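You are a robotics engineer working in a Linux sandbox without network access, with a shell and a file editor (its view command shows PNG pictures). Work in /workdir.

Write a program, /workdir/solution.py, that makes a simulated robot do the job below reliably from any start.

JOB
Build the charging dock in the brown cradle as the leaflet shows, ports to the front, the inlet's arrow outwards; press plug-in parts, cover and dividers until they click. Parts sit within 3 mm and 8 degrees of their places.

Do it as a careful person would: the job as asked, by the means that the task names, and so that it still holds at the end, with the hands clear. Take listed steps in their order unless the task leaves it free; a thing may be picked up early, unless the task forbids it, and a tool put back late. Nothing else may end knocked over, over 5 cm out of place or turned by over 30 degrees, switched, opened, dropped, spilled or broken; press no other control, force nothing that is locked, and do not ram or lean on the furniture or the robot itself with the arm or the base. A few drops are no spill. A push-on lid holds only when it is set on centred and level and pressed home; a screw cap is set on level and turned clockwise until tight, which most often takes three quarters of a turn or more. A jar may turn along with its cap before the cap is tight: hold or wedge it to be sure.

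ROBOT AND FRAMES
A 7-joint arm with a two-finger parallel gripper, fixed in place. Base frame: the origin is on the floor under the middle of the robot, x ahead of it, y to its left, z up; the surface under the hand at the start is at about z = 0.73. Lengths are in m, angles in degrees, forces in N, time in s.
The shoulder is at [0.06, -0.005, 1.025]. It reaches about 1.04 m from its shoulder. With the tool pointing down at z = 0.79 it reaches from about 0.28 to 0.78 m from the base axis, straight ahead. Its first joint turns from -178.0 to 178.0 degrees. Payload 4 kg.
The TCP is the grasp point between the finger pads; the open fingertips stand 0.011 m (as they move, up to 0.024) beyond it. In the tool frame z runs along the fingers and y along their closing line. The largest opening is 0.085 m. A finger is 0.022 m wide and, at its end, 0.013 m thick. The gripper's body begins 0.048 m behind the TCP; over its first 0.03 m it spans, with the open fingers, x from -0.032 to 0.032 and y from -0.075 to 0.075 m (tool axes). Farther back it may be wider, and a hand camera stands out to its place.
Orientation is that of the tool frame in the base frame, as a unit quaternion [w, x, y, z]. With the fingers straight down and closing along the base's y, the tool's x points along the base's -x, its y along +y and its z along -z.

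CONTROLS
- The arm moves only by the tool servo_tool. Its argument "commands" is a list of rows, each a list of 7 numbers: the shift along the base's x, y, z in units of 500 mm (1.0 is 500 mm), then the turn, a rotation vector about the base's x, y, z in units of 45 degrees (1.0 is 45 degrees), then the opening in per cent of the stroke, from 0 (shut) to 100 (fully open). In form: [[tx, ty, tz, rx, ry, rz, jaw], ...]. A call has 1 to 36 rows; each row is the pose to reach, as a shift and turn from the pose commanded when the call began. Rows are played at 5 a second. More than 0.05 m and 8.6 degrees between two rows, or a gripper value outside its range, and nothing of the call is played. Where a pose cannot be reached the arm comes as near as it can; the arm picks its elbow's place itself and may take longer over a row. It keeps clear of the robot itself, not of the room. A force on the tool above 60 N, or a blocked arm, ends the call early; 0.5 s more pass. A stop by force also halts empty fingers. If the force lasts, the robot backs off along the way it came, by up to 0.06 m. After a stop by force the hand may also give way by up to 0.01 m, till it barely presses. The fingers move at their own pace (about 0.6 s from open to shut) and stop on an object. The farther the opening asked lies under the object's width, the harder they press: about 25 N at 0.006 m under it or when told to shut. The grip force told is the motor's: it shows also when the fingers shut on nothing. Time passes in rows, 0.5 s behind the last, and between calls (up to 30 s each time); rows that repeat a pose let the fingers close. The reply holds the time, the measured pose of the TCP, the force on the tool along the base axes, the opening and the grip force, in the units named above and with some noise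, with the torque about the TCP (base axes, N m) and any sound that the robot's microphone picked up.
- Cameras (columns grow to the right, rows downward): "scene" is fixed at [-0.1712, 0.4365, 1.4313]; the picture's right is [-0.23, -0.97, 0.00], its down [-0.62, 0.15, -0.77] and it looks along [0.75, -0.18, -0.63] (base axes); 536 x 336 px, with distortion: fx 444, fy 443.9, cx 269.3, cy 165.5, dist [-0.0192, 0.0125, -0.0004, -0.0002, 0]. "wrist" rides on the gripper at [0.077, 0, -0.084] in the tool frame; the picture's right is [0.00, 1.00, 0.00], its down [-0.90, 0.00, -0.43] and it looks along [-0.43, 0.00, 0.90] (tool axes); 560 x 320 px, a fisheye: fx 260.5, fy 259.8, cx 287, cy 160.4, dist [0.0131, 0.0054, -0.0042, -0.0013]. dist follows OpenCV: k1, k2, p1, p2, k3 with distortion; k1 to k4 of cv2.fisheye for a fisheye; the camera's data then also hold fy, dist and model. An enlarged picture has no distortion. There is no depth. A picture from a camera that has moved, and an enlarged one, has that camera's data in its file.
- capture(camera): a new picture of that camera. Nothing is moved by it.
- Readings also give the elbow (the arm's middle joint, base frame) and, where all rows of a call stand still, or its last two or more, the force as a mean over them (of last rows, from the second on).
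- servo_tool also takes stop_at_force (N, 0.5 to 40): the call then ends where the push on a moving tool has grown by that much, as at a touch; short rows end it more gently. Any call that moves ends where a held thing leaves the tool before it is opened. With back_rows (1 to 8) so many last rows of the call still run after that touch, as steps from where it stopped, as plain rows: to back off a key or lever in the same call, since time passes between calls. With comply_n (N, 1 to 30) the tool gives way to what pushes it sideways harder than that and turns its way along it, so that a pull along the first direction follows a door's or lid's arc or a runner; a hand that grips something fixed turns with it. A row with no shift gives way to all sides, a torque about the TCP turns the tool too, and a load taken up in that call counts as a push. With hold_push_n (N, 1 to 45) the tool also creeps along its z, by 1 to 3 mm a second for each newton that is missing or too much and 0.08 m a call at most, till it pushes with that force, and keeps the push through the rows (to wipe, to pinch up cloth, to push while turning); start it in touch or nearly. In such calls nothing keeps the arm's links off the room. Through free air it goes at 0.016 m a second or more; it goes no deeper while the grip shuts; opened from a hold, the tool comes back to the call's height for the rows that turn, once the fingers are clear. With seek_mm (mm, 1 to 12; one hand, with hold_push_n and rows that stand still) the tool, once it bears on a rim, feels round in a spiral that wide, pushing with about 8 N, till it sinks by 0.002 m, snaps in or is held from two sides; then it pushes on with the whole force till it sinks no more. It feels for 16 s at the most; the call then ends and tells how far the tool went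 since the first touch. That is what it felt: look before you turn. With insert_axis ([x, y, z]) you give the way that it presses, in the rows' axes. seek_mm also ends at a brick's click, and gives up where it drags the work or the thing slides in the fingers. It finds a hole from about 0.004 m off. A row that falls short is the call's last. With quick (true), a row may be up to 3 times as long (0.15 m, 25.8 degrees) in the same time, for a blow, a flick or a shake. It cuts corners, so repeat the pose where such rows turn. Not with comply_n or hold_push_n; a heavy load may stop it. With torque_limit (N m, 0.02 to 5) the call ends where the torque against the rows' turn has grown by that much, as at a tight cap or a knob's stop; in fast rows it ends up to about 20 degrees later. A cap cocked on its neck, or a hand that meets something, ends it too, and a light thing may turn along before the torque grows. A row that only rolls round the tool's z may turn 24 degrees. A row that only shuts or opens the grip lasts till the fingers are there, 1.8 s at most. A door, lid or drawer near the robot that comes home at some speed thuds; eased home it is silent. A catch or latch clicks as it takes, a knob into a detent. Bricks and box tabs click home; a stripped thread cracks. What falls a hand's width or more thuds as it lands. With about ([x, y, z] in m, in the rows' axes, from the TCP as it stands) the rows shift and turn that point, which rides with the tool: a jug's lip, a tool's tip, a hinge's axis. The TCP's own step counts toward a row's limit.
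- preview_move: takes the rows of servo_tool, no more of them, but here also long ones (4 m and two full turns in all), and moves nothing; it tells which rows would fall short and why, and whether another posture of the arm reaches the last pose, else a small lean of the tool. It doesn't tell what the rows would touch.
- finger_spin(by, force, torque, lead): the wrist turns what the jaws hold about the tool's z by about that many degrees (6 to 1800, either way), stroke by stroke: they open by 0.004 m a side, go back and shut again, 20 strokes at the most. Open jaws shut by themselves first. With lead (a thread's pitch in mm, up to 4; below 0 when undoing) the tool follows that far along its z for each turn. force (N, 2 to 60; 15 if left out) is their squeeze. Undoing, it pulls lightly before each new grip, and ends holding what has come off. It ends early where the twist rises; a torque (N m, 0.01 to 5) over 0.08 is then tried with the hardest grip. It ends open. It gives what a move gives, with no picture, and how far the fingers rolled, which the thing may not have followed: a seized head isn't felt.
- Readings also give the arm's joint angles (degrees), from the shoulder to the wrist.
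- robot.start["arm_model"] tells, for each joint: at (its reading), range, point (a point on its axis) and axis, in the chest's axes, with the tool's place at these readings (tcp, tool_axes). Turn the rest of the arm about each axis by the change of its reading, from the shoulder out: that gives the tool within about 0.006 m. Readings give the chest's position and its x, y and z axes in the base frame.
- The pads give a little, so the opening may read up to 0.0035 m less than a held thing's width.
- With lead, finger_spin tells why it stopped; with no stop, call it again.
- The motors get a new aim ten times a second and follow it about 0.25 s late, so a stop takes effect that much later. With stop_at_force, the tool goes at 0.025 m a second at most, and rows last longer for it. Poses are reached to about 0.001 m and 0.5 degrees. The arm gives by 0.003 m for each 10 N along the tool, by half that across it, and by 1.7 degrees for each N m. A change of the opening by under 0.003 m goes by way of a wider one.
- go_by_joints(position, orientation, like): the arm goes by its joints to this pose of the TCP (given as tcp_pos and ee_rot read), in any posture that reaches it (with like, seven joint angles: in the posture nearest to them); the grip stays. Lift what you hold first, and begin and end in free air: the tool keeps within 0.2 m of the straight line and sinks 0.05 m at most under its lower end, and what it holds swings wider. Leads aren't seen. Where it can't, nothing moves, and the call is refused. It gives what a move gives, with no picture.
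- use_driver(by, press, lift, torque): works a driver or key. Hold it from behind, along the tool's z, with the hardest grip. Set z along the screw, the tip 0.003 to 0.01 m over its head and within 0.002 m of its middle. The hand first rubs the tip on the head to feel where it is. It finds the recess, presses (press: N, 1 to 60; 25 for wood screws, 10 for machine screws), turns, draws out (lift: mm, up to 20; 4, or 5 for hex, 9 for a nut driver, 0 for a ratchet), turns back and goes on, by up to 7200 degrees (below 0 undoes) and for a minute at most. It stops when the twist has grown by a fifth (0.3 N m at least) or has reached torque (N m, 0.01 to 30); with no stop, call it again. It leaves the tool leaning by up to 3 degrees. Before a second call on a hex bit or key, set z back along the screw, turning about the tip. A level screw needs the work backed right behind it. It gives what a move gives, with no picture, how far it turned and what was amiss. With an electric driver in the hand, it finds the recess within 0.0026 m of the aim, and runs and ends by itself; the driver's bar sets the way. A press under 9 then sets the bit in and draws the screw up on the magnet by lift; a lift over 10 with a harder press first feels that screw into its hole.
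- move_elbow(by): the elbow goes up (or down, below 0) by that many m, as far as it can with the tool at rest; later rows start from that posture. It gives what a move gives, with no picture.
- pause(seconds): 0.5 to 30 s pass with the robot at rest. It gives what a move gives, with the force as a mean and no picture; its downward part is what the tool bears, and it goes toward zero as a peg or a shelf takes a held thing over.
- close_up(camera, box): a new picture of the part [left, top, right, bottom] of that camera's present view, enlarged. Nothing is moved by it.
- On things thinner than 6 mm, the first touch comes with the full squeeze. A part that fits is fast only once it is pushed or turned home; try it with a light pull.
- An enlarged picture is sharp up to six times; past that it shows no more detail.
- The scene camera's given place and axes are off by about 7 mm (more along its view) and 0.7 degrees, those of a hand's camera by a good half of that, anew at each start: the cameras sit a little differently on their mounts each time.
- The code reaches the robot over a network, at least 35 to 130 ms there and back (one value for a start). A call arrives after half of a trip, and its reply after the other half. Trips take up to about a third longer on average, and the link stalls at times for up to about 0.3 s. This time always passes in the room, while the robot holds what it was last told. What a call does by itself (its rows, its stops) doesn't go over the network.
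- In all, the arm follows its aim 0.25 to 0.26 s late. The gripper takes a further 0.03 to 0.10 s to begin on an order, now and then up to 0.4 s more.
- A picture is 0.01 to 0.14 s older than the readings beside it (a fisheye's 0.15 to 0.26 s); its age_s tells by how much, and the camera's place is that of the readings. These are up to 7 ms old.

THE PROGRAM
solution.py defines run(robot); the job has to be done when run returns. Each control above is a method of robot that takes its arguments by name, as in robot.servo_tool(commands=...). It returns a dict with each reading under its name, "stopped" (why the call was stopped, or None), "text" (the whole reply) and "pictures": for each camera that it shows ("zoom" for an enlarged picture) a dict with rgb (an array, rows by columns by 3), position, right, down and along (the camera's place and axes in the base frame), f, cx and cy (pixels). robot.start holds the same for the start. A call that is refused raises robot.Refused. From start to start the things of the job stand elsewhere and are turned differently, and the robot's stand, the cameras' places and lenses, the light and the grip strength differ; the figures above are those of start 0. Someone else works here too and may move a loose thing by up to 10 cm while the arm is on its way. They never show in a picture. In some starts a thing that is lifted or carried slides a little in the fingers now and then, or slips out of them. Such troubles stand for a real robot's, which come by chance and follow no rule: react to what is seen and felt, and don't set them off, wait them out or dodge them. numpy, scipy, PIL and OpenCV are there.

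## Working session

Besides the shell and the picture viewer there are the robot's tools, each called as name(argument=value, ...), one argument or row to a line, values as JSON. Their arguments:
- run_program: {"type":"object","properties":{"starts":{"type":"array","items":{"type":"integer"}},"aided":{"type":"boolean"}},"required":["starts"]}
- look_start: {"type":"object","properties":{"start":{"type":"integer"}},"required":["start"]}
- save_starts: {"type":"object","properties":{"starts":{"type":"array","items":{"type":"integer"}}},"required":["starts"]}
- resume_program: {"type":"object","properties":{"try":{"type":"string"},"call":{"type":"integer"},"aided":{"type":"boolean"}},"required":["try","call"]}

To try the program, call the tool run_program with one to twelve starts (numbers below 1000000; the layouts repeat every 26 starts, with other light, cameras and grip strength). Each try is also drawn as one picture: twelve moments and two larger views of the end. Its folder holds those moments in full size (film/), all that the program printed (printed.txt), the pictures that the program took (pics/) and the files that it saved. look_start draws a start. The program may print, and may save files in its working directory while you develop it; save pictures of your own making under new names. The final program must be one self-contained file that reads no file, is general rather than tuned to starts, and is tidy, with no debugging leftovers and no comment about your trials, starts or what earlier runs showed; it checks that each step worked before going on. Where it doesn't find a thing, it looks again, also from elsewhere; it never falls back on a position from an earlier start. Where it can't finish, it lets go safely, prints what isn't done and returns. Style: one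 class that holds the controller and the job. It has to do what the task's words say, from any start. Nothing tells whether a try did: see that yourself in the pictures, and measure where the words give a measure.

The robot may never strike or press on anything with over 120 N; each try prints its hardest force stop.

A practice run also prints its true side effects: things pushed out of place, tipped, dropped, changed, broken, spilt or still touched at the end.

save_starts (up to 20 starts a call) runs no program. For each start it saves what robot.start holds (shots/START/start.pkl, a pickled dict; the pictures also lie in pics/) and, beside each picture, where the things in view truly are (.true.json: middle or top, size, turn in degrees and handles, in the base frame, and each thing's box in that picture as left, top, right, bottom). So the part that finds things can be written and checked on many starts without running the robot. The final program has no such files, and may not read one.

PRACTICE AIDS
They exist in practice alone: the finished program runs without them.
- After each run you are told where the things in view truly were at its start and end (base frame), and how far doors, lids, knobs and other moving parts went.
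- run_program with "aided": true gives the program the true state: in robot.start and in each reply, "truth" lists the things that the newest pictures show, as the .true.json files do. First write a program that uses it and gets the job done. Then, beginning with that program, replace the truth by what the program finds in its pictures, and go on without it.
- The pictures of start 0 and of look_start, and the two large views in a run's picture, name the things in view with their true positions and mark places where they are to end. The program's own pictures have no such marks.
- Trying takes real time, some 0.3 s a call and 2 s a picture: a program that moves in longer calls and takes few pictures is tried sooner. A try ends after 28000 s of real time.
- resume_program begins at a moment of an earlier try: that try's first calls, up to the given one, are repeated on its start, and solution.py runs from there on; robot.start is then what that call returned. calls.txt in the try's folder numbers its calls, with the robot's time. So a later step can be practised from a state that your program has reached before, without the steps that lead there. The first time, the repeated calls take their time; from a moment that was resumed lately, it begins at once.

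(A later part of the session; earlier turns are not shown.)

run_program(
  starts=[4,6,7,8,9,10,11,13,14,15],
  aided=true,
)

```text
start 4: the program ran to its end; ended at 2678 s after 1418 calls; force stops 0; side effects: none; picture: runs/023_start4/film.png
truly, at the start (base frame, m): dock case middle [0.374, 0.588, 0.738], turned -49.0 degrees; main board middle [0.78, 0.258, 0.739], turned 72.0 degrees; mains inlet middle [0.442, 0.681, 0.743], turned -129.0 degrees; insulating wall middle [0.332, 0.493, 0.751], turned -45.0 degrees; small fan middle [0.3, 0.385, 0.745], turned -136.0 degrees; fuse carrier middle [0.247, 0.435, 0.742], turned -38.0 degrees; heat sink middle [0.19, 0.477, 0.743], turned 78.0 degrees; heat sink middle [0.226, 0.561, 0.743], turned -97.0 degrees; blue port module middle [0.587, 0.391, 0.746], turned 127.0 degrees; orange port module middle [0.35, 0.346, 0.743], turned -103.0 degrees; blue port module middle [0.496, 0.446, 0.751], turned 26.0 degrees; blue port module middle [0.478, 0.239, 0.739], turned -121.0 degrees; orange port module middle [0.503, 0.181, 0.743], turned -115.0 degrees; dock cover middle [0.628, 0.193, 0.748], turned 161.0 degrees; teal divider middle [0.399, 0.427, 0.765], turned -45.0 degrees; teal divider middle [0.432, 0.394, 0.765], turned -45.0 degrees
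truly, at the end (base frame, m): dock case middle [0.548, 0.421, 0.746], turned -45.0 degrees; small fan middle [0.607, 0.362, 0.757], turned -45.0 degrees; dock cover middle [0.548, 0.421, 0.767], turned -45.0 degrees; teal divider middle [0.501, 0.468, 0.807], turned -45.0 degrees; teal divider middle [0.428, 0.398, 0.765], turned -45.0 degrees; teal divider middle [0.563, 0.406, 0.807], turned -45.0 degrees; teal divider middle [0.532, 0.437, 0.807], turned -45.0 degrees; beige kit tray middle [0.382, 0.41, 0.737], turned -45.0 degrees
Not fitted: divider

start 6: the program ran to its end; ended at 1667 s after 874 calls; force stops 0; side effects: none; picture: runs/023_start6/film.png
truly, at the start (base frame, m): dock case middle [0.233, 0.738, 0.738], turned -47.0 degrees; main board middle [0.571, 0.355, 0.739], turned -20.0 degrees; mains inlet middle [0.286, 0.826, 0.743], turned 127.0 degrees; insulating wall middle [0.191, 0.635, 0.751], turned -45.0 degrees; small fan middle [0.231, 0.45, 0.745], turned 108.0 degrees; fuse carrier middle [0.121, 0.725, 0.742], turned -58.0 degrees; heat sink middle [0.067, 0.585, 0.743], turned -60.0 degrees; heat sink middle [0.434, 0.452, 0.743], turned 73.0 degrees; blue port module middle [0.07, 0.682, 0.738], turned -11.0 degrees; orange port module middle [0.43, 0.274, 0.738], turned -120.0 degrees; blue port module middle [0.389, 0.295, 0.737], turned 59.0 degrees; blue port module middle [0.476, 0.419, 0.738], turned 95.0 degrees; orange port module middle [0.532, 0.456, 0.743], turned 55.0 degrees; dock cover middle [0.44, 0.347, 0.748], turned -45.0 degrees; teal divider middle [0.258, 0.568, 0.765], turned -45.0 degrees; teal divider middle [0.291, 0.535, 0.765], turned -45.0 degrees
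truly, at the end (base frame, m): dock case middle [0.406, 0.562, 0.746], turned -45.0 degrees; dock cover middle [0.406, 0.562, 0.767], turned -45.0 degrees; teal divider middle [0.421, 0.547, 0.807], turned 135.0 degrees; teal divider middle [0.36, 0.609, 0.807], turned -45.0 degrees; teal divider middle [0.391, 0.578, 0.807], turned -45.0 degrees; teal divider middle [0.452, 0.515, 0.807], turned -45.0 degrees; dock leaflet middle [0.519, 0.674, 0.863], turned -45.0 degrees; beige kit tray middle [0.237, 0.554, 0.737], turned -46.0 degrees; wide usb plug middle [0.645, 0.29, 0.735], turned -45.0 degrees; orange charger middle [0.723, 0.339, 0.74], turned -45.0 degrees; white lead middle [0.604, 0.219, 0.733]; narrow usb plug middle [0.674, 0.26, 0.735], turned -45.0 degrees; wide usb plug middle [0.719, 0.217, 0.735], turned -45.0 degrees; purple charger middle [0.797, 0.265, 0.74], turned -45.0 degrees
The dock is built.

start 7: the program ran to its end; ended at 3423 s after 1798 calls; force stops 0; side effects: none; picture: runs/023_start7/film.png
truly, at the start (base frame, m): dock case middle [0.103, 0.635, 0.738], turned 2.0 degrees; main board middle [0.619, 0.678, 0.739], turned 81.0 degrees; mains inlet middle [0.053, 0.728, 0.743], turned 61.0 degrees; insulating wall middle [0.114, 0.527, 0.751], turned 1.0 degrees; small fan middle [0.294, 0.624, 0.753], turned -41.0 degrees; fuse carrier middle [-0.002, 0.539, 0.742], turned 146.0 degrees; heat sink middle [0.124, 0.412, 0.743], turned 129.0 degrees; heat sink middle [0.211, 0.63, 0.737], turned 11.0 degrees; blue port module middle [0.009, 0.478, 0.737], turned 70.0 degrees; orange port module middle [0.057, 0.576, 0.743], turned 151.0 degrees; blue port module middle [0.45, 0.478, 0.738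], turned 155.0 degrees; blue port module middle [0.583, 0.467, 0.738], turned 95.0 degrees; orange port module middle [0.529, 0.615, 0.743], turned 78.0 degrees; dock cover middle [0.518, 0.522, 0.748], turned -1.0 degrees; teal divider middle [0.208, 0.528, 0.765], turned 1.0 degrees; teal divider middle [0.255, 0.529, 0.765], turned 1.0 degrees
truly, at the end (base frame, m): dock case middle [0.34, 0.635, 0.746], turned 0.0 degrees; main board middle [0.345, 0.636, 0.754], turned 0.0 degrees; blue port module middle [0.37, 0.62, 0.761], turned 0.0 degrees; orange port module middle [0.396, 0.62, 0.761], turned 0.0 degrees; dock cover middle [0.34, 0.635, 0.767], turned 0.0 degrees; teal divider middle [0.318, 0.635, 0.807], turned 0.0 degrees; teal divider middle [0.274, 0.635, 0.807], turned 0.0 degrees; teal divider middle [0.362, 0.635, 0.807], turned -180.0 degrees; teal divider middle [0.406, 0.636, 0.807], turned -180.0 degrees; beige kit tray middle [0.207, 0.503, 0.737], turned 0.0 degrees
The dock is built.

start 8: the program ran to its end; ended at 1468 s after 792 calls; force stops 0; side effects: none; picture: runs/023_start8/film.png
truly, at the start (base frame, m): dock case middle [0.522, 0.376, 0.738], turned -43.0 degrees; main board middle [0.881, 0.034, 0.739], turned 131.0 degrees; mains inlet middle [0.38, 0.374, 0.743], turned 99.0 degrees; insulating wall middle [0.474, 0.281, 0.751], turned -45.0 degrees; small fan middle [0.697, 0.192, 0.753], turned 35.0 degrees; fuse carrier middle [0.489, 0.135, 0.742], turned -16.0 degrees; heat sink middle [0.451, 0.148, 0.743], turned -28.0 degrees; heat sink middle [0.511, 0.098, 0.743], turned -34.0 degrees; blue port module middle [0.552, 0.277, 0.738], turned 133.0 degrees; orange port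 module middle [0.786, 0.016, 0.743], turned -39.0 degrees; blue port module middle [0.37, 0.243, 0.738], turned 128.0 degrees; blue port module middle [0.482, 0.349, 0.739], turned 84.0 degrees; orange port module middle [0.672, 0.058, 0.743], turned -63.0 degrees; dock cover middle [0.763, -0.053, 0.748], turned -49.0 degrees; teal divider middle [0.54, 0.215, 0.765], turned -45.0 degrees; teal divider middle [0.574, 0.182, 0.765], turned -45.0 degrees
truly, at the end (base frame, m): dock case middle [0.69, 0.209, 0.746], turned -45.0 degrees; dock cover middle [0.69, 0.209, 0.767], turned -45.0 degrees; teal divider middle [0.706, 0.193, 0.807], turned 135.0 degrees; teal divider middle [0.737, 0.162, 0.807], turned -44.0 degrees; teal divider middle [0.674, 0.225, 0.807], turned 135.0 degrees; teal divider middle [0.643, 0.256, 0.807], turned -45.0 degrees; beige kit tray middle [0.523, 0.198, 0.737], turned -45.0 degrees
The dock is built.

start 9: the program ran to its end; ended at 1745 s after 963 calls; force stops 0; side effects: none; picture: runs/023_start9/film.png
truly, at the start (base frame, m): dock case middle [0.448, 0.518, 0.738], turned -46.0 degrees; main board middle [0.815, 0.107, 0.739], turned -136.0 degrees; mains inlet middle [0.383, 0.442, 0.753], turned -45.0 degrees; insulating wall middle [0.416, 0.409, 0.751], turned -45.0 degrees; small fan middle [0.6, 0.355, 0.753], turned 9.0 degrees; fuse carrier middle [0.49, 0.563, 0.742], turned -87.0 degrees; heat sink middle [0.421, 0.247, 0.743], turned -16.0 degrees; heat sink middle [0.34, 0.507, 0.743], turned -58.0 degrees; blue port module middle [0.689, 0.213, 0.737], turned -87.0 degrees; orange port module middle [0.641, 0.329, 0.751], turned -142.0 degrees; blue port module middle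 [0.67, 0.295, 0.745], turned -77.0 degrees; blue port module middle [0.259, 0.451, 0.737], turned -81.0 degrees; orange port module middle [0.756, 0.19, 0.743], turned -167.0 degrees; dock cover middle [0.684, 0.066, 0.748], turned -53.0 degrees; teal divider middle [0.483, 0.343, 0.765], turned -45.0 degrees; teal divider middle [0.517, 0.31, 0.765], turned -45.0 degrees
truly, at the end (base frame, m): dock case middle [0.619, 0.35, 0.746], turned -45.0 degrees; dock cover middle [0.619, 0.35, 0.767], turned -45.0 degrees; teal divider middle [0.665, 0.303, 0.807], turned -45.0 degrees; teal divider middle [0.634, 0.334, 0.807], turned -45.0 degrees; teal divider middle [0.603, 0.365, 0.807], turned -45.0 degrees; teal divider middle [0.572, 0.396, 0.807], turned -45.0 degrees; beige kit tray middle [0.465, 0.325, 0.737], turned -45.0 degrees
The dock is built.

start 10: the program ran to its end; ended at 2832 s after 1249 calls; force stops 0; side effects: dock port is still touched; picture: runs/023_start10/film.png
truly, at the start (base frame, m): dock case middle [0.38, 0.59, 0.738], turned -44.0 degrees; main board middle [0.694, 0.247, 0.739], turned -103.0 degrees; mains inlet middle [0.468, 0.695, 0.743], turned 173.0 degrees; insulating wall middle [0.332, 0.493, 0.751], turned -45.0 degrees; small fan middle [0.442, 0.216, 0.745], turned -141.0 degrees; fuse carrier middle [0.248, 0.565, 0.742], turned 43.0 degrees; heat sink middle [0.353, 0.303, 0.743], turned -155.0 degrees; heat sink middle [0.317, 0.348, 0.743], turned -96.0 degrees; blue port module middle [0.58, 0.396, 0.745], turned -132.0 degrees; orange port module middle [0.56, 0.416, 0.745], turned -151.0 degrees; blue port module middle [0.186, 0.498, 0.738], turned -16.0 degrees; blue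 port module middle [0.278, 0.413, 0.738], turned 129.0 degrees; orange port module middle [0.548, 0.34, 0.738], turned -145.0 degrees; dock cover middle [0.593, 0.164, 0.748], turned -36.0 degrees; teal divider middle [0.399, 0.427, 0.765], turned -45.0 degrees; teal divider middle [0.432, 0.394, 0.765], turned -45.0 degrees
truly, at the end (base frame, m): dock case middle [0.548, 0.421, 0.746], turned -45.0 degrees; main board middle [0.552, 0.418, 0.754], turned -45.0 degrees; mains inlet middle [0.492, 0.478, 0.755], turned -45.0 degrees; insulating wall middle [0.502, 0.468, 0.758], turned -45.0 degrees; small fan middle [0.608, 0.363, 0.757], turned -45.0 degrees; fuse carrier middle [0.525, 0.463, 0.761], turned -45.0 degrees; heat sink middle [0.542, 0.446, 0.761], turned -45.0 degrees; heat sink middle [0.579, 0.409, 0.761], turned -45.0 degrees; blue port module middle [0.504, 0.442, 0.761], turned -45.0 degrees; orange port module middle [0.522, 0.424, 0.761], turned -45.0 degrees; blue port module middle [0.347, 0.574, 1.053], turned 64.0 degrees; blue port module middle [0.54, 0.407, 0.761], turned -45.0 degrees; orange port module middle [0.548, 0.34, 0.738], turned -145.0 degrees; dock cover middle [0.593, 0.164, 0.748], turned -36.0 degrees; teal divider middle [0.399, 0.426, 0.765], turned -45.0 degrees; teal divider middle [0.433, 0.393, 0.765], turned -45.0 degrees
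Not fitted: blue, orange, cover, divider, divider, divider, divider

start 11: the program ran to its end; ended at 2708 s after 1439 calls; force stops 0; side effects: none; picture: runs/023_start11/film.png
truly, at the start (base frame, m): dock case middle [0.225, 0.74, 0.738], turned -36.0 degrees; main board middle [0.645, 0.409, 0.739], turned -102.0 degrees; mains inlet middle [0.097, 0.703, 0.743], turned 138.0 degrees; insulating wall middle [0.191, 0.635, 0.751], turned -45.0 degrees; small fan middle [0.184, 0.494, 0.745], turned 73.0 degrees; fuse carrier middle [0.359, 0.633, 0.746], turned -132.0 degrees; heat sink middle [0.427, 0.56, 0.751], turned -88.0 degrees; heat sink middle [0.077, 0.666, 0.743], turned 175.0 degrees; blue port module middle [0.259, 0.422, 0.738], turned 134.0 degrees; orange port module middle [0.219, 0.443, 0.743], turned -37.0 degrees; blue port module middle [0.359, 0.609, 0.745], turned -101.0 degrees; blue port module middle [0.376, 0.335, 0.737], turned -168.0 degrees; orange port module middle [0.11, 0.567, 0.743], turned -130.0 degrees; dock cover middle [0.464, 0.338, 0.748], turned -52.0 degrees; teal divider middle [0.258, 0.568, 0.765], turned -45.0 degrees; teal divider middle [0.291, 0.535, 0.765], turned -45.0 degrees
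truly, at the end (base frame, m): dock case middle [0.407, 0.562, 0.746], turned -45.0 degrees; dock cover middle [0.407, 0.562, 0.767], turned -45.0 degrees; teal divider middle [0.422, 0.546, 0.807], turned -45.0 degrees; teal divider middle [0.391, 0.577, 0.807], turned -45.0 degrees; teal divider middle [0.348, 0.471, 0.746], turned 75.0 degrees; teal divider middle [0.36, 0.608, 0.807], turned -45.0 degrees; dock leaflet middle [0.519, 0.674, 0.863], turned -45.0 degrees; beige kit tray middle [0.239, 0.547, 0.737], turned -45.0 degrees; wide usb plug middle [0.645, 0.29, 0.735], turned -45.0 degrees; orange charger middle [0.723, 0.339, 0.74], turned -45.0 degrees; white lead middle [0.604, 0.219, 0.733]; narrow usb plug middle [0.674, 0.26, 0.735], turned -45.0 degrees
Not fitted: divider

start 13: the program ran to its end; ended at 2748 s after 1491 calls; force stops 0; side effects: none; picture: runs/023_start13/film.png
truly, at the start (base frame, m): dock case middle [0.166, 0.726, 0.738], turned -44.0 degrees; main board middle [0.54, 0.444, 0.739], turned 45.0 degrees; mains inlet middle [0.045, 0.721, 0.743], turned 37.0 degrees; insulating wall middle [0.12, 0.635, 0.751], turned -45.0 degrees; small fan middle [0.255, 0.65, 0.745], turned 131.0 degrees; fuse carrier middle [0.312, 0.561, 0.75], turned 51.0 degrees; heat sink middle [0.256, 0.348, 0.743], turned -77.0 degrees; heat sink middle [0.38, 0.442, 0.743], turned 61.0 degrees; blue port module middle [0.047, 0.567, 0.738], turned 126.0 degrees; orange port module middle [0.357, 0.565, 0.751], turned -147.0 degrees; blue port module middle [0.332, 0.397, 0.737], turned 84.0 degrees; blue port module middle [0.435, 0.443, 0.737], turned 32.0 degrees; orange port module middle [0.418, 0.359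, 0.743], turned 30.0 degrees; dock cover middle [0.389, 0.272, 0.748], turned 144.0 degrees; teal divider middle [0.187, 0.569, 0.765], turned -45.0 degrees; teal divider middle [0.22, 0.535, 0.765], turned -45.0 degrees
truly, at the end (base frame, m): dock case middle [0.335, 0.562, 0.746], turned -45.0 degrees; main board middle [0.339, 0.558, 0.754], turned -45.0 degrees; dock cover middle [0.335, 0.562, 0.767], turned -45.0 degrees; teal divider middle [0.289, 0.608, 0.807], turned -45.0 degrees; teal divider middle [0.21, 0.481, 0.746], turned 117.0 degrees; teal divider middle [0.255, 0.485, 0.765], turned -47.0 degrees; teal divider middle [0.32, 0.577, 0.807], turned -45.0 degrees; beige kit tray middle [0.169, 0.541, 0.737], turned -47.0 degrees; white lead middle [0.534, 0.219, 0.733]; wide usb plug middle [0.575, 0.29, 0.735], turned -45.0 degrees; narrow usb plug middle [0.603, 0.26, 0.735], turned -45.0 degrees; dock leaflet middle [0.423, 0.705, 0.863], turned -46.0 degrees; orange charger middle [0.653, 0.339, 0.74], turned -45.0 degrees
Not fitted: divider, divider

start 14: the program ran to its end; ended at 752 s after 358 calls; force stops 0; side effects: none; picture: runs/023_start14/film.png
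truly, at the start (base frame, m): dock case middle [0.394, 0.517, 0.738], turned -44.0 degrees; main board middle [0.677, 0.178, 0.739], turned 158.0 degrees; mains inlet middle [0.223, 0.526, 0.743], turned 33.0 degrees; insulating wall middle [0.332, 0.423, 0.751], turned -45.0 degrees; small fan middle [0.279, 0.526, 0.745], turned 126.0 degrees; fuse carrier middle [0.283, 0.321, 0.735], turned -43.0 degrees; heat sink middle [0.183, 0.428, 0.743], turned 48.0 degrees; heat sink middle [0.514, 0.381, 0.751], turned 126.0 degrees; blue port module middle [0.512, 0.129, 0.737], turned 68.0 degrees; blue port module middle [0.423, 0.183, 0.737], turned 19.0 degrees; blue port module middle [0.359, 0.461, 0.739], turned -48.0 degrees; orange port module middle [0.678, -0.003, 0.743], turned -119.0 degrees; dock cover middle [0.612, 0.111, 0.748], turned -45.0 degrees; teal divider middle [0.399, 0.356, 0.765], turned -45.0 degrees; teal divider middle [0.432, 0.323, 0.765], turned -45.0 degrees; teal divider middle [0.465, 0.29, 0.765], turned -45.0 degrees
truly, at the end (base frame, m): dock case middle [0.394, 0.517, 0.738], turned -44.0 degrees; main board middle [0.677, 0.178, 0.739], turned 158.0 degrees; mains inlet middle [0.223, 0.526, 0.743], turned 33.0 degrees; insulating wall middle [0.332, 0.423, 0.751], turned -45.0 degrees; small fan middle [0.279, 0.526, 0.745], turned 126.0 degrees; fuse carrier middle [0.283, 0.321, 0.735], turned -43.0 degrees; heat sink middle [0.183, 0.428, 0.743], turned 48.0 degrees; heat sink middle [0.596, 0.011, 0.743], turned 0.0 degrees; blue port module middle [0.512, 0.129, 0.737], turned 68.0 degrees; orange port module middle [0.486, 0.647, 0.743], turned 0.0 degrees; blue port module middle [0.423, 0.183, 0.737], turned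 19.0 degrees; blue port module middle [0.359, 0.461, 0.739], turned -48.0 degrees; orange port module middle [0.678, -0.003, 0.743], turned -119.0 degrees; dock cover middle [0.612, 0.111, 0.748], turned -45.0 degrees; teal divider middle [0.399, 0.356, 0.765], turned -45.0 degrees; teal divider middle [0.432, 0.323, 0.765], turned -45.0 degrees
Not fitted: case, board, fan, wall, inlet, sink, sink, fuse, blue, orange, blue, blue, orange, cover, divider, divider, divider, divider

start 15: the program ran to its end; ended at 1393 s after 616 calls; force stops 0; side effects: none; picture: runs/023_start15/film.png
truly, at the start (base frame, m): dock case middle [0.521, 0.394, 0.738], turned -43.0 degrees; main board middle [0.817, 0.037, 0.739], turned 139.0 degrees; mains inlet middle [0.365, 0.306, 0.743], turned 86.0 degrees; insulating wall middle [0.491, 0.275, 0.751], turned -45.0 degrees; small fan middle [0.641, 0.271, 0.753], turned -83.0 degrees; fuse carrier middle [0.403, 0.219, 0.742], turned 130.0 degrees; heat sink middle [0.603, 0.003, 0.743], turned 84.0 degrees; heat sink middle [0.708, 0.196, 0.751], turned -56.0 degrees; blue port module middle [0.698, -0.07, 0.737], turned -107.0 degrees; orange port module middle [0.485, 0.118, 0.743], turned -4.0 degrees; blue port module middle [0.57, 0.058, 0.737], turned 64.0 degrees; blue port module middle [0.38, 0.371, 0.737], turned -161.0 degrees; orange port module middle [0.66, 0.028, 0.743], turned 103.0 degrees; dock cover middle [0.778, -0.052, 0.748], turned -46.0 degrees; teal divider middle [0.557, 0.209, 0.765], turned -45.0 degrees; teal divider middle [0.59, 0.175, 0.765], turned -45.0 degrees
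truly, at the end (base frame, m): dock case middle [0.521, 0.394, 0.738], turned -43.0 degrees; main board middle [0.817, 0.037, 0.739], turned 139.0 degrees; mains inlet middle [0.365, 0.306, 0.743], turned 86.0 degrees; insulating wall middle [0.491, 0.275, 0.751], turned -45.0 degrees; small fan middle [0.438, 0.399, 0.745], turned -9.0 degrees; fuse carrier middle [0.403, 0.219, 0.742], turned 130.0 degrees; heat sink middle [0.603, 0.003, 0.743], turned 84.0 degrees; heat sink middle [0.513, 0.392, 0.75], turned -1.0 degrees; blue port module middle [0.698, -0.07, 0.737], turned -107.0 degrees; orange port module middle [0.485, 0.118, 0.743], turned -4.0 degrees; blue port module middle [0.57, 0.058, 0.737], turned 64.0 degrees; blue port module middle [0.38, 0.371, 0.737], turned -161.0 degrees; orange port module middle [0.66, 0.028, 0.743], turned 103.0 degrees; dock cover middle [0.778, -0.052, 0.748], turned -46.0 degrees; teal divider middle [0.557, 0.209, 0.765], turned -45.0 degrees; teal divider middle [0.59, 0.175, 0.765], turned -45.0 degrees
Not fitted: case, board, fan, wall, inlet, sink, sink, fuse, blue, orange, blue, blue, orange, cover, divider, divider, divider, divider
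```

```bash
cd /workdir; ls; ls runs | tail -20; wc -l src/*.py dev/*.py; free -m
```

```text
__pycache__
all8.sh
ba.py
build.sh
calls.py
dev
dims.py
e1.py
ed.py
explib.py
lay.py
lib.py
mkresume.py
mont.py
ortho.py
pics
runs
shots
show.py
sim.py
solution.py
src
start0
t1.py
t10.py
t11.py
t12.py
t13.py
t14.py
t2.py
t20.py
t21.py
t22.py
t23.py
t24.py
t25.py
t26.py
t3.py
t4.py
t5.py
t6.py
t7.py
t8.py
t9.py
tmp
022_start12
022_start13
022_start14
022_start15
022_start16
022_start4
022_start6
022_start7
022_start8
022_start9
023_start10
023_start11
023_start13
023_start14
023_start15
023_start4
023_start6
023_start7
023_start8
023_start9
   147 src/10_geom.py
   119 src/15_arm.py
    69 src/20_shapes.py
   141 src/25_models.py
   160 src/30_edges.py
   304 src/35_find.py
    87 src/40_grips.py
   439 src/60_job.py
   283 src/70_handle.py
    17 dev/acc.py
    33 dev/collect.py
    13 dev/first.py
    95 dev/log.py
    38 dev/probe.py
     2 dev/state.py
  1947 total
               total        used        free      shared  buff/cache   available
Mem:            3987         353        3545          13         321        3633
Swap:              0           0           0
```

```bash
cd /workdir; cat src/60_job.py
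```

```text
# ---------------------------------------------------------------- the controller and the job

REGRIP = 5.0


class Trouble(Exception):
    """A step did not go as planned; it may be tried anew."""


class DockBuilder:
    """Finds the parts, plans a grip for each and builds the dock in the leaflet's order. Units: mm, degrees, N."""

    def __init__(self, robot):
        self.robot = robot
        model = robot.start['arm_model']
        shoulder = np.add(robot.start['chest position'], (*model['point'][0][:2], model['point'][1][2]))
        self.arm = Record(shoulder=1000 * shoulder, limits=np.array(model['range']))
        self.lens = robot.start['pictures']['wrist']
        self.mount = CAMERA_ON_TOOL
        self.opening = STROKE
        self.bench = None
        self.things = [Record(kind=kind, shape=SHAPES[kind], pose=None, seat=None, fell=False, failed=[])
                       for kind in [*BY_CRADLE, *(step.kind for step in STEPS)]]
        self.held = None
        self.unseen = NO_BOXES
        self.snaps = 0
        self.surveyed = []
        self.mirages = {}
        self.note(robot.start)
        self.aim = self.home = self.tool

    # ------------------------------------------------------------ moving

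    def note(self, reply):
        """Takes in the readings of a reply."""
        w, x, y, z = reply['ee_rot']
        self.tool = pose(1000 * np.array(reply['tcp_pos']), Rotation.from_quat([x, y, z, w]).as_matrix())
        self.joints = np.array(reply['joint angles'], float)
        self.width = 1000 * reply['width']
        self.snaps += 'snap' in reply.get('text', '').partition('heard:')[2].partition('\n')[0]
        self.reply = reply
        return reply

    def play(self, shift, spin, shares, **options):
        """Plays rows that are shares of a shift and a turn, and keeps track of the commanded pose."""
        row = np.concatenate([np.divide(shift, 500), np.divide(spin, 45)])
        commands = [[*(share * row).tolist(), 100 * self.opening / STROKE] for share in shares]
        reply = self.note(self.robot.servo_tool(commands=commands, **options))
        gone = self.tool[:3, 3] - self.aim[:3, 3]
        share = gone @ shift / (np.dot(shift, shift) + 1e-9) if reply['stopped'] else 1
        self.aim = pose(self.aim[:3, 3] + share * np.array(shift), rotation(share * np.array(spin)) @ self.aim[:3, :3])
        astray = np.linalg.norm(self.aim[:3, 3] - self.tool[:3, 3]) > 2.5 + 0.4 * np.linalg.norm(reply['ft_force'])
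        if astray or 'now the measured' in reply['text']:
            self.aim = self.tool
        return not reply['stopped']

    def move(self, goal, speed=60, **options):
        """Goes straight to a pose, easing in at the end; returns whether nothing stopped it."""
        shift, spin = goal[:3, 3] - self.aim[:3, 3], rotation_vector(goal[:3, :3] @ self.aim[:3, :3].T)
        count = int(np.clip(np.ceil(max(np.linalg.norm(shift) / (0.2 * speed), np.linalg.norm(spin) / 5)), 1, 34))
        return self.play(shift, spin, [(i + 0.8) / count for i in range(count)] + [1], **options)

    def feel(self, goal, force, speed):
        """Goes straight towards a pose till the tool meets this force; returns whether it got there."""
        return self.move(goal, speed, stop_at_force=force)

    def rise(self, height, speed=60, **options):
        return self.move(shifted(self.aim, (0, 0, height)), speed, **options)

    def settle(self):
        self.note(self.robot.pause(seconds=0.5))

    def set_opening(self, opening):
        self.opening = float(np.clip(opening, 0, STROKE))
        self.play(np.zeros(3), np.zeros(3), [0])

    def obstacles(self, *but):
        """The boxes of the furniture and of all things that are not in the hand, leaving out some."""
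        return np.vstack([placed(np.vstack([TABLE, FURNITURE]), self.bench), self.unseen, self.boxes_of_things(*but)])

    def boxes_of_things(self, *but):
        return np.vstack([NO_BOXES] + [placed(t.shape.boxes, t.pose) for t in self.things
                                       if t.pose is not None and not any(t is o for o in (self.held, *but))])

    def load(self):
        """The boxes of the hand with what it holds, in the tool's frame."""
        boxes = hand_boxes(self.width)
        return boxes if self.held is None else np.vstack([boxes, placed(self.held.shape.boxes, self.held.in_hand)])

    def route(self, goal, joints):
        """The legs, as (pose, joint angles), of a clear way by the joints to a pose; None if there is none."""
        load, around = self.load(), self.obstacles()

        def path(first, second, count):
            errors = [T[:3, 3] - tool_at(self.arm, q)[:3, 3] for T, q in (first, second)]
            return [(shifted(tool_at(self.arm, q), error), q)
                    for error, q in zip(np.linspace(*errors, count), np.linspace(first[1], second[1], count))]

        def clear(first, second):
            sweep = np.abs(second[1] - first[1]).max()
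            for T, _ in path(first, second, int(sweep / 3) + 4)[1:]:
                away = min(np.linalg.norm(T[:3, 3] - e[:3, 3]) + 2 * angle_between(T, e) for e in (self.tool, goal))
                if gap(placed(load, T), around, 45) < min(12 + sweep / 4, 40, away / 4):
                    return False
            return True

        def legs(first, second):
            stops = path(first, second, 13)
            points = np.array([T[:3, 3] for T, _ in stops])
            swing = np.linalg.norm(points - np.linspace(points[0], points[-1], 13), axis=1).max()
            if swing < 150 and points[:, 2].min() > points[[0, -1], 2].min() - 25:
                return [second]
            return legs(first, stops[6]) + legs(stops[6], second)

        def raised(q, by, joint):
            q = q + by * (np.eye(7)[joint] * np.sign(q[joint]) - np.eye(7)[1])
            q = np.clip(q, self.arm.limits[:, 0] + 4, self.arm.limits[:, 1] - 4)
            return tool_at(self.arm, q), q

        ways = [[]]
        for by, joint in itertools.product((6, 12, 20, 30), (3, 5)):
            ways += [[raised(self.joints + s * (joints - self.joints), by, joint)] for s in (0.5, 0.1, 0.9)]
            ways += [[raised(self.joints, by, joint), raised(joints, by, joint)]]
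        for way in ways:
            pairs = list(itertools.pairwise([(self.tool, self.joints), *way, (goal, joints)]))
            if all(clear(*pair) for pair in pairs):
                return [leg for pair in pairs for leg in legs(*pair)]
        return None

    def swing(self, goal, joints):
        """Goes by the joints to a pose, in the posture nearest to some joint angles."""
        x, y, z, w = Rotation.from_matrix(goal[:3, :3]).as_quat().tolist()
        reply = self.note(self.robot.go_by_joints(
            position=(goal[:3, 3] / 1000).tolist(), orientation=[w, x, y, z], like=joints.tolist()))
        self.aim = self.tool if reply['stopped'] else pose(goal[:3, 3], self.tool[:3, :3])
        if reply['stopped']:
            self.rise(15)
            raise Trouble('the arm was stopped on its way: ' + reply['stopped'])

    def travel(self, goal, then=()):
        """Goes to a pose through free air, in a posture that also suits the poses that follow it."""
        q, strain = postures(self.arm, [goal, *then], 0)
        jumps = np.abs(np.diff(q, axis=0)).max(2).sum(0) if len(then) else 0
        cost = strain.max(0) + np.abs(q[0] - self.joints).max(1) / 150 + jumps / 60
        cost = np.where(np.isfinite(cost), cost, 100 + strain[0])
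        choices = [q[0, i] for i in np.argsort(cost)[:4] if np.isfinite(cost[i])]
        for second_try, joints in itertools.product((False, True), choices):
            if second_try and joints is choices[0] and self.tool[2, 3] < self.home[2, 3]:
                self.rise(60, stop_at_force=10)
            legs = self.route(goal, joints)
            try:
                for leg in legs or ():
                    self.swing(*leg)
            except self.robot.Refused as refusal:
                print('The arm refused a way:', refusal)
                trace('refused', self.joints, leg[1].round(), leg[0][:3, 3].round())
                continue
            if legs:
                return
        raise Trouble('there is no clear way for the arm')

    # ------------------------------------------------------------ looking

    def snap(self, point, size):
        """An enlarged picture from the hand, of a field of about this size round a point."""
        local = apply(inverse(self.tool @ self.mount), point)
        distance, lens = np.linalg.norm(local), self.lens
        middle = (lens['cx'], lens['cy']) + lens['f'] * np.arccos(local[2] / distance) * unit(local[:2])
        limit = np.array(lens['rgb'].shape[1::-1])
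        half = np.clip(lens['f'] * np.arctan(size / 2 / distance), 40, limit.min() / 2)
        middle = np.clip(middle, half, limit - half)
        picture = self.robot.close_up(camera='wrist', box=[*map(float, middle - half), *map(float, middle + half)])
        picture = picture['pictures']['zoom']
        tool = pose(self.tool[:3, 3], camera_of(picture)[:3, :3] @ CAMERA_ON_TOOL[:3, :3].T)
        hand = grown(finger_boxes(self.width), 1.0 if self.held else 3.0)
        view = make_view(picture['rgb'], tool @ self.mount, picture['f'], picture['cx'], picture['cy'], distance,
                         placed(hand, inverse(self.mount)))
        view.tool = tool
        return view

    def look(self, points, size, distance, slant=20, unlike=(), but=(), room=20, across=None):
        """Goes to where the hand's camera has a clear view of some points, unlike other views, and takes a picture.

        across is a direction that the view should have, either way round.
        """
        points = np.reshape(points, (-1, 3))
        middle, load, around = points.mean(0), self.load(), self.obstacles(*but)
        options = np.array(list(itertools.product(range(0, 360, 20), (3, 15, 27, 40, 52), (8, 20), (1, 1.3))))
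        tools = np.array([outlook(middle, h, s, distance * far, up) for h, s, up, far in options])
        eyes = tools[:, :3, :3] @ CAMERA_ON_TOOL[:3, 3] + tools[:, :3, 3]
        q, strain = postures(self.arm, tools)
        cost = (strain + np.abs(q - self.joints).max(2) / 100).min(1)
        cost += np.abs(options[:, 1] - slant) / 15 + options[:, 2] / 20 + 4 * options[:, 3]
        if across is not None:
            cost += 15 * np.maximum(0.6 - np.abs(unit(eyes - middle) @ across), 0)
        for view in unlike:
            apart = np.degrees(np.arccos(np.clip(unit(eyes - middle) @ unit(view.camera[:3, 3] - middle), -1, 1)))
            turned = np.array([angle_between(T, view.tool) for T in tools])
            cost += np.maximum(40 - apart, 0) / 4 + np.maximum(80 - turned, 0) / (30 if size > 200 else 100)
        usable = []
        for i in np.argsort(cost):
            if np.isinf(cost[i]) or len(usable) > 2 and cost[i] > sorted(usable)[2][0]:
                break
            if gap(placed(load, tools[i]), self.obstacles(), room + 1) > room:
                usable.append((cost[i] + 8 * hidden(points, eyes[i], around).mean(), i))
        for _, i in sorted(usable)[:3]:
            try:
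                self.travel(tools[i])
                self.settle()
                return self.snap(middle, size)
            except Trouble as trouble:
                print('Looking from elsewhere:', trouble)
        raise Trouble('there is no place to look from')

    def find_bench(self):
        """The cradle's rough pose, from the fixed camera."""
        rows, columns = self.robot.start['pictures']['scene']['rgb'].shape[:2]
        picture = self.robot.close_up(camera='scene', box=[0, 0, columns, rows])['pictures']['zoom']
        views = [make_view(picture['rgb'], camera_of(picture), picture['f'], picture['cx'], picture['cy'], 1000)]
        seeds = peaks(views, 'brown', level_grid(np.eye(4), (-900, 1000), (-1000, 1000), TABLE_HEIGHT + 12, 8), 70)
        starts = [flat(x, y, TABLE_HEIGHT, yaw) for x, y, _ in seeds[:5] for yaw in range(0, 360, 20)]
        best = climb(BENCH, starts, views, (30, 15, 8, 4), 1) if starts else None
        return best[0] if starts and likeness(BENCH, best, views, 3)[0] > 0.85 else None

    def survey(self):
        """Pictures of the whole work area, each part of it from two sides that differ from those of the last time."""
        middles = apply(self.bench, STATIONS) + (0, 0, 10)
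        views = [[view] for view in self.surveyed] or [[] for _ in STATIONS]
        order = range(len(STATIONS))
        for i, slant in [(i, 10) for i in order] + [(i, 33) for i in order[::-1]]:
            views[i].append(self.look(middles[i], 280, 260, slant, views[i], room=40))
        self.surveyed = [Record(camera=v[-1].camera, tool=v[-1].tool) for v in views]
        return [view for pair in views for view in pair[-2:]]

    # ------------------------------------------------------------ knowing where things are

    def all_of(self, *kinds):
        return [thing for thing in self.things if thing.kind in kinds]

    def one(self, kind):
        return self.all_of(kind)[0]

    def loose(self, *kinds):
        return [thing for thing in self.all_of(*kinds or COUNTS) if not thing.seat]

    def seek(self, kind, count, views, area, *but):
        """Up to count things of a kind in views of an area, apart from the known ones."""
        level = ('cradle', 'tray') + ('case', 'cover') * (kind not in LARGE)
        bases = [t for t in self.things if t.pose is not None and (t.kind in level or t.seat) and not any(t is o for o in but)]
        ground = [placed(TABLE, self.bench)] + [placed(t.shape.boxes, t.pose) for t in bases]
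        firm = ground[:1] + [boxes for t, boxes in zip(bases, ground[1:]) if t.kind == 'cradle']
        world = Record(ground=np.vstack(ground), firm=np.vstack(firm), loose=self.boxes_of_things(*bases, *but),
                       screens=self.obstacles(*but)[1:], mirages=self.mirages.get(kind, ()))
        return search(kind, count, views, area, world)

    def find_workplace(self):
        """Finds the cradle, the tray and the leaflet, calibrates the hand's camera on them and takes stock."""
        self.bench = self.find_bench()
        if self.bench is None:
            raise Trouble('the cradle was not found')
        cradle, tray, leaflet = map(self.one, BY_CRADLE)
        for thing in (cradle, tray, leaflet):
            thing.pose = self.bench @ BY_CRADLE[thing.kind]
        self.unseen = placed(span(*WORK_AREA, (0, 65)), self.bench)
        views = self.survey()
        views.append(self.look(apply(tray.pose, (0, 20, 14)), 240, 250, slant=52, room=25))
        for thing in (cradle, tray, leaflet):
            thing.pose = climb(thing.shape, [thing.pose] * 3, views_of(thing.shape, thing.pose, views), (20, 10, 5, 2.5), 1)[0]
        for reach in (8, 5, 8, 5):
            self.mount = calibrate([cradle, tray], views, self.mount, (reach, 0.75 * reach, 3.5, 3, 2, 1.2, 0.8))
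            borne_out = min(support(t.shape, t.pose, views_of(t.shape, t.pose, views)) for t in (cradle, tray))
            trace('calibrated', differ(CAMERA_ON_TOOL, self.mount), '%.2f' % borne_out)
            if reach < 8 and borne_out > 0.65:
                break
        if borne_out < 0.55:
            raise Trouble("the hand's camera could not be calibrated")
        self.bench, self.unseen = cradle.pose, NO_BOXES
        leaflet.pose = best_fit(leaflet.shape, [leaflet.pose], views_of(leaflet.shape, leaflet.pose, views), NO_BOXES, LEVEL, (4, 2, 1.2))[1]
        self.take_stock(views)
        if any(thing.pose is None for thing in self.things):
            self.take_stock(self.survey())

    def find_tray(self, views):
        """Brings the tray's pose up to date from pictures of the whole work area."""
        tray = self.one('tray')
        found = [best_fit(tray.shape, [tray.pose], views_of(tray.shape, tray.pose, views), self.boxes_of_things(tray), LEVEL, (4, 2, 1.2, 0.7))]
        if found[0][0] < 0.7:
            found += self.seek('tray', 1, views, level_grid(self.bench, *WORK_AREA, 0, 6), tray, *self.loose())
        trace('tray', *['%.2f %s' % (score, differ(tray.pose, T)) for score, T in found])
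        tray.pose = max(found, key=lambda f: f[0])[1]

    def take_stock(self, views):
        """Checks the loose things against pictures of the whole work area, and looks there for the missing ones."""
        self.find_tray(views)
        for thing in self.loose():
            guesses = [] if thing.pose is None else [thing.pose]
            if thing.kind in ('wall', 'divider'):
                guesses += [place.pose for place in self.free_stands(thing)]
            if guesses:
                score, T = max((best_fit(thing.shape, [T], views_of(thing.shape, T, views), self.boxes_of_things(thing), STANDING)
                                for T in guesses), key=lambda found: found[0])
                thing.pose = T if score > 0.55 else None
        for kind in COUNTS:
            missing = [thing for thing in self.loose(kind) if thing.pose is None]
            found = self.seek(kind, len(missing), views, level_grid(self.bench, *WORK_AREA, 0, 3)) if missing else ()
            for thing, (score, T) in zip(missing, found):
                trace('found', kind, '%.2f' % score, apply(T, thing.shape.middle).round())
                thing.pose = T if score > 0.45 else None

    def search_near(self, thing, point):
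        """Looks for a thing within a hand's length of a point."""
        thing.pose, point = None, np.array([*point[:2], self.bench[2, 3]])
        views = []
        for slant in (10, 30, 30):
            views.append(self.look(point + (0, 0, 10), 330, 280, slant, views, room=40))
        reach = 130 + thing.shape.size.max() / 2
        for score, T in self.seek(thing.kind, 1, views, level_grid(flat(*point), *[(-reach, reach)] * 2, 0, 3)):
            trace('found near', thing.kind, '%.2f' % score, apply(T, thing.shape.middle).round())
            thing.pose = T if score > 0.5 else None

    def locate(self, thing):
        """Makes sure of a loose thing's pose, searching farther and farther if it is gone; returns close pictures of it."""
        views, thing.fell = None, False
        if thing.pose is not None:
            views = self.inspect(thing)
            if not views:
                print(f'The {thing.kind} is not where it was; looking round.')
                self.search_near(thing, apply(thing.pose, thing.shape.middle))
                views = thing.pose is not None and self.inspect(thing)
        if not views:
            thing.pose = None
            self.take_stock(self.survey())
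            views = thing.pose is not None and self.inspect(thing)
        if not views:
            raise Trouble(f'the {thing.kind} was not found')
        return views

    def inspect(self, thing):
        """Looks closely at a loose thing till its pose is sure; returns the pictures, or None if it is not there."""
        shape, views = thing.shape, []
        size, distance = (1.25 * shape.size[0], 240) if thing.kind in LARGE else (60 + shape.size.max(), 180)
        sided = thing.kind not in EITHER_WAY
        for slant in (15, 38, 38, 27):
            points = apply(thing.pose, shape.middle + 0.45 * shape.size * SIGNS)
            across = thing.pose[:3, TELLING_AXES[thing.kind]] if views and thing.kind in TELLING_AXES else None
            views.append(self.look(points, size, distance, slant, views, [thing], across=across))
            if len(views) < 2:
                continue
            area = level_grid(flat(*points.mean(0)[:2], self.bench[2, 3]), *[(-size / 3, size / 3)] * 2, 0, 2)
            found = self.seek(thing.kind, 1, views, area, thing)
            screens = self.obstacles(thing)[1:]
            score, T = max(found + [best_fit(shape, [thing.pose], views, screens, odds=lambda T: 0.97)], key=lambda f: f[0])
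            if score < 0.3 + 0.2 * (len(views) > 2):
                trace('inspect', thing.kind, '%.2f' % score)
                break
            if score > 0.5:
                thing.pose, sure = T, not sided or lead(thing.kind, T, views, screens) > 0.05
                trace('inspect', thing.kind, '%.2f lead %.2f' % (score, lead(thing.kind, T, views, screens)))
                if score > (0.69, 0.64, 0.55)[len(views) - 2] and (sure or len(views) == 4 and thing.kind not in LARGE):
                    return views
        self.mirages.setdefault(thing.kind, []).append(apply(thing.pose, shape.middle))
        return None

    # ------------------------------------------------------------ planning

    def places_for(self, seats, kind, turned):
        """The seats of a kind that are free, as places; with turned, each of them either way round."""
        places = []
        for seat, yaw in itertools.product([s for s in seats if s.kind == kind], (0, 180) if turned else (0,)):
            host = self.one(seat.host)
            places.append(Record(host=host, seat=seat, local=seat.pose @ flat(0, 0, 0, yaw)))
            places[-1].pose = host.pose @ places[-1].local
        return places

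    def free_stands(self, thing):
        """Slots of the tray in which a thing can be stood, the roomiest first."""
        places, others = self.places_for(STANDS, thing.kind, True), self.boxes_of_things(thing, self.one('tray'))
        room = [gap(placed(thing.shape.boxes, p.pose), others, 22) for p in places]
        return [places[i] for i in np.argsort(np.negative(room), kind='stable') if room[i] > 8][:8]

    def free_spots(self, thing, as_it_is):
        """Places on the bare table where a thing can be laid, in its present attitude or in some steady ones."""
        shape, others = thing.shape, self.obstacles(thing)[1:]
        nearest = max(FACES_DOWN, key=lambda R: R[2] @ thing.pose[2, :3])
        attitudes = [nearest] if thing.kind in LARGE else [nearest, FACES_DOWN[thing.kind in BLADED]]
        if thing.kind in BLADED:
            attitudes = [R for R in attitudes if R[2, 2] < 0.5]
        grid = level_grid(self.bench, (-335, 320), (-205, 150), 0, 10).reshape(-1, 3)
        awkward = np.abs(np.linalg.norm((grid - self.arm.shoulder)[:, :2], axis=1) - 540) / 60
        places = []
        for R, yaw in itertools.product([thing.pose[:3, :3]] if as_it_is else np.unique(attitudes, axis=0), range(0, 360, 45)):
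            T = flat(0, 0, 0, yaw) @ resting(shape, R)
            boxes = placed(box(shape.middle, shape.size), T) + np.pad(grid, ((0, 0), (0, 12)))
            room = gaps(boxes, others, 50)
            best = np.argmax(room / 6 - awkward)
            if room[best] > 10:
                places.append(Record(host=None, seat=None, pose=shifted(T, grid[best])))
        return places

    def plan(self, thing, goals, grips):
        """The first move on the best way of bringing a thing to one of some places; without any, of putting it aside."""
        around = self.obstacles(thing)
        weakness = grips.weakness + sum(4 * (np.abs(grips.tools - T)[:, :3] / (0.3, 0.3, 0.3, 6) < 1).all((1, 2)) for T in thing.failed)

        def rate(place, among=True):
            place.costs, place.margins = grip_costs(self.arm, grips, place.pose, around, among)
            if place.seat:
                place.costs += 6 * (1 + (place.pose @ grips.tools)[:, 2, 2]) * place.seat.clicks
            return place

        def best_move(start, places):
            moves = [Record(cost=np.inf)]
            for place in places:
                costs = start.costs + weakness + place.costs + place.rest
                i = costs.argmin()
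                moves.append(Record(cost=costs[i], place=place, grip=grips.tools[i], width=grips.widths[i], rough=grips.rough,
                                    margins=(start.margins[i], place.margins[i])))
            return min(moves, key=lambda move: move.cost)

        start = Record(pose=thing.pose, seat=None, costs=np.zeros(1), margins=np.zeros(1))
        if thing is not self.held and np.isinf(rate(start).costs).all():
            return None
        for goal in goals:
            rate(goal).rest = 0
        places, move = list(goals), best_move(start, goals)
        stages = ((lambda: [] if grips.rough else self.free_stands(thing), 2 * REGRIP),
                  (lambda: self.free_spots(thing, grips.rough), 3.5 * REGRIP))
        for more, enough in stages:
            if move.cost > enough:
                onward = list(places)
                for place in more():
                    rate(place, True if goals else np.isfinite(start.costs))
                    lying = place.host is None and abs(place.pose[2, 2]) < 0.9
                    place.rest = REGRIP + (best_move(place, onward).cost if goals else REGRIP * lying)
                    places.append(place)
                move = best_move(start, places)
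        return move if np.isfinite(move.cost) else None
```

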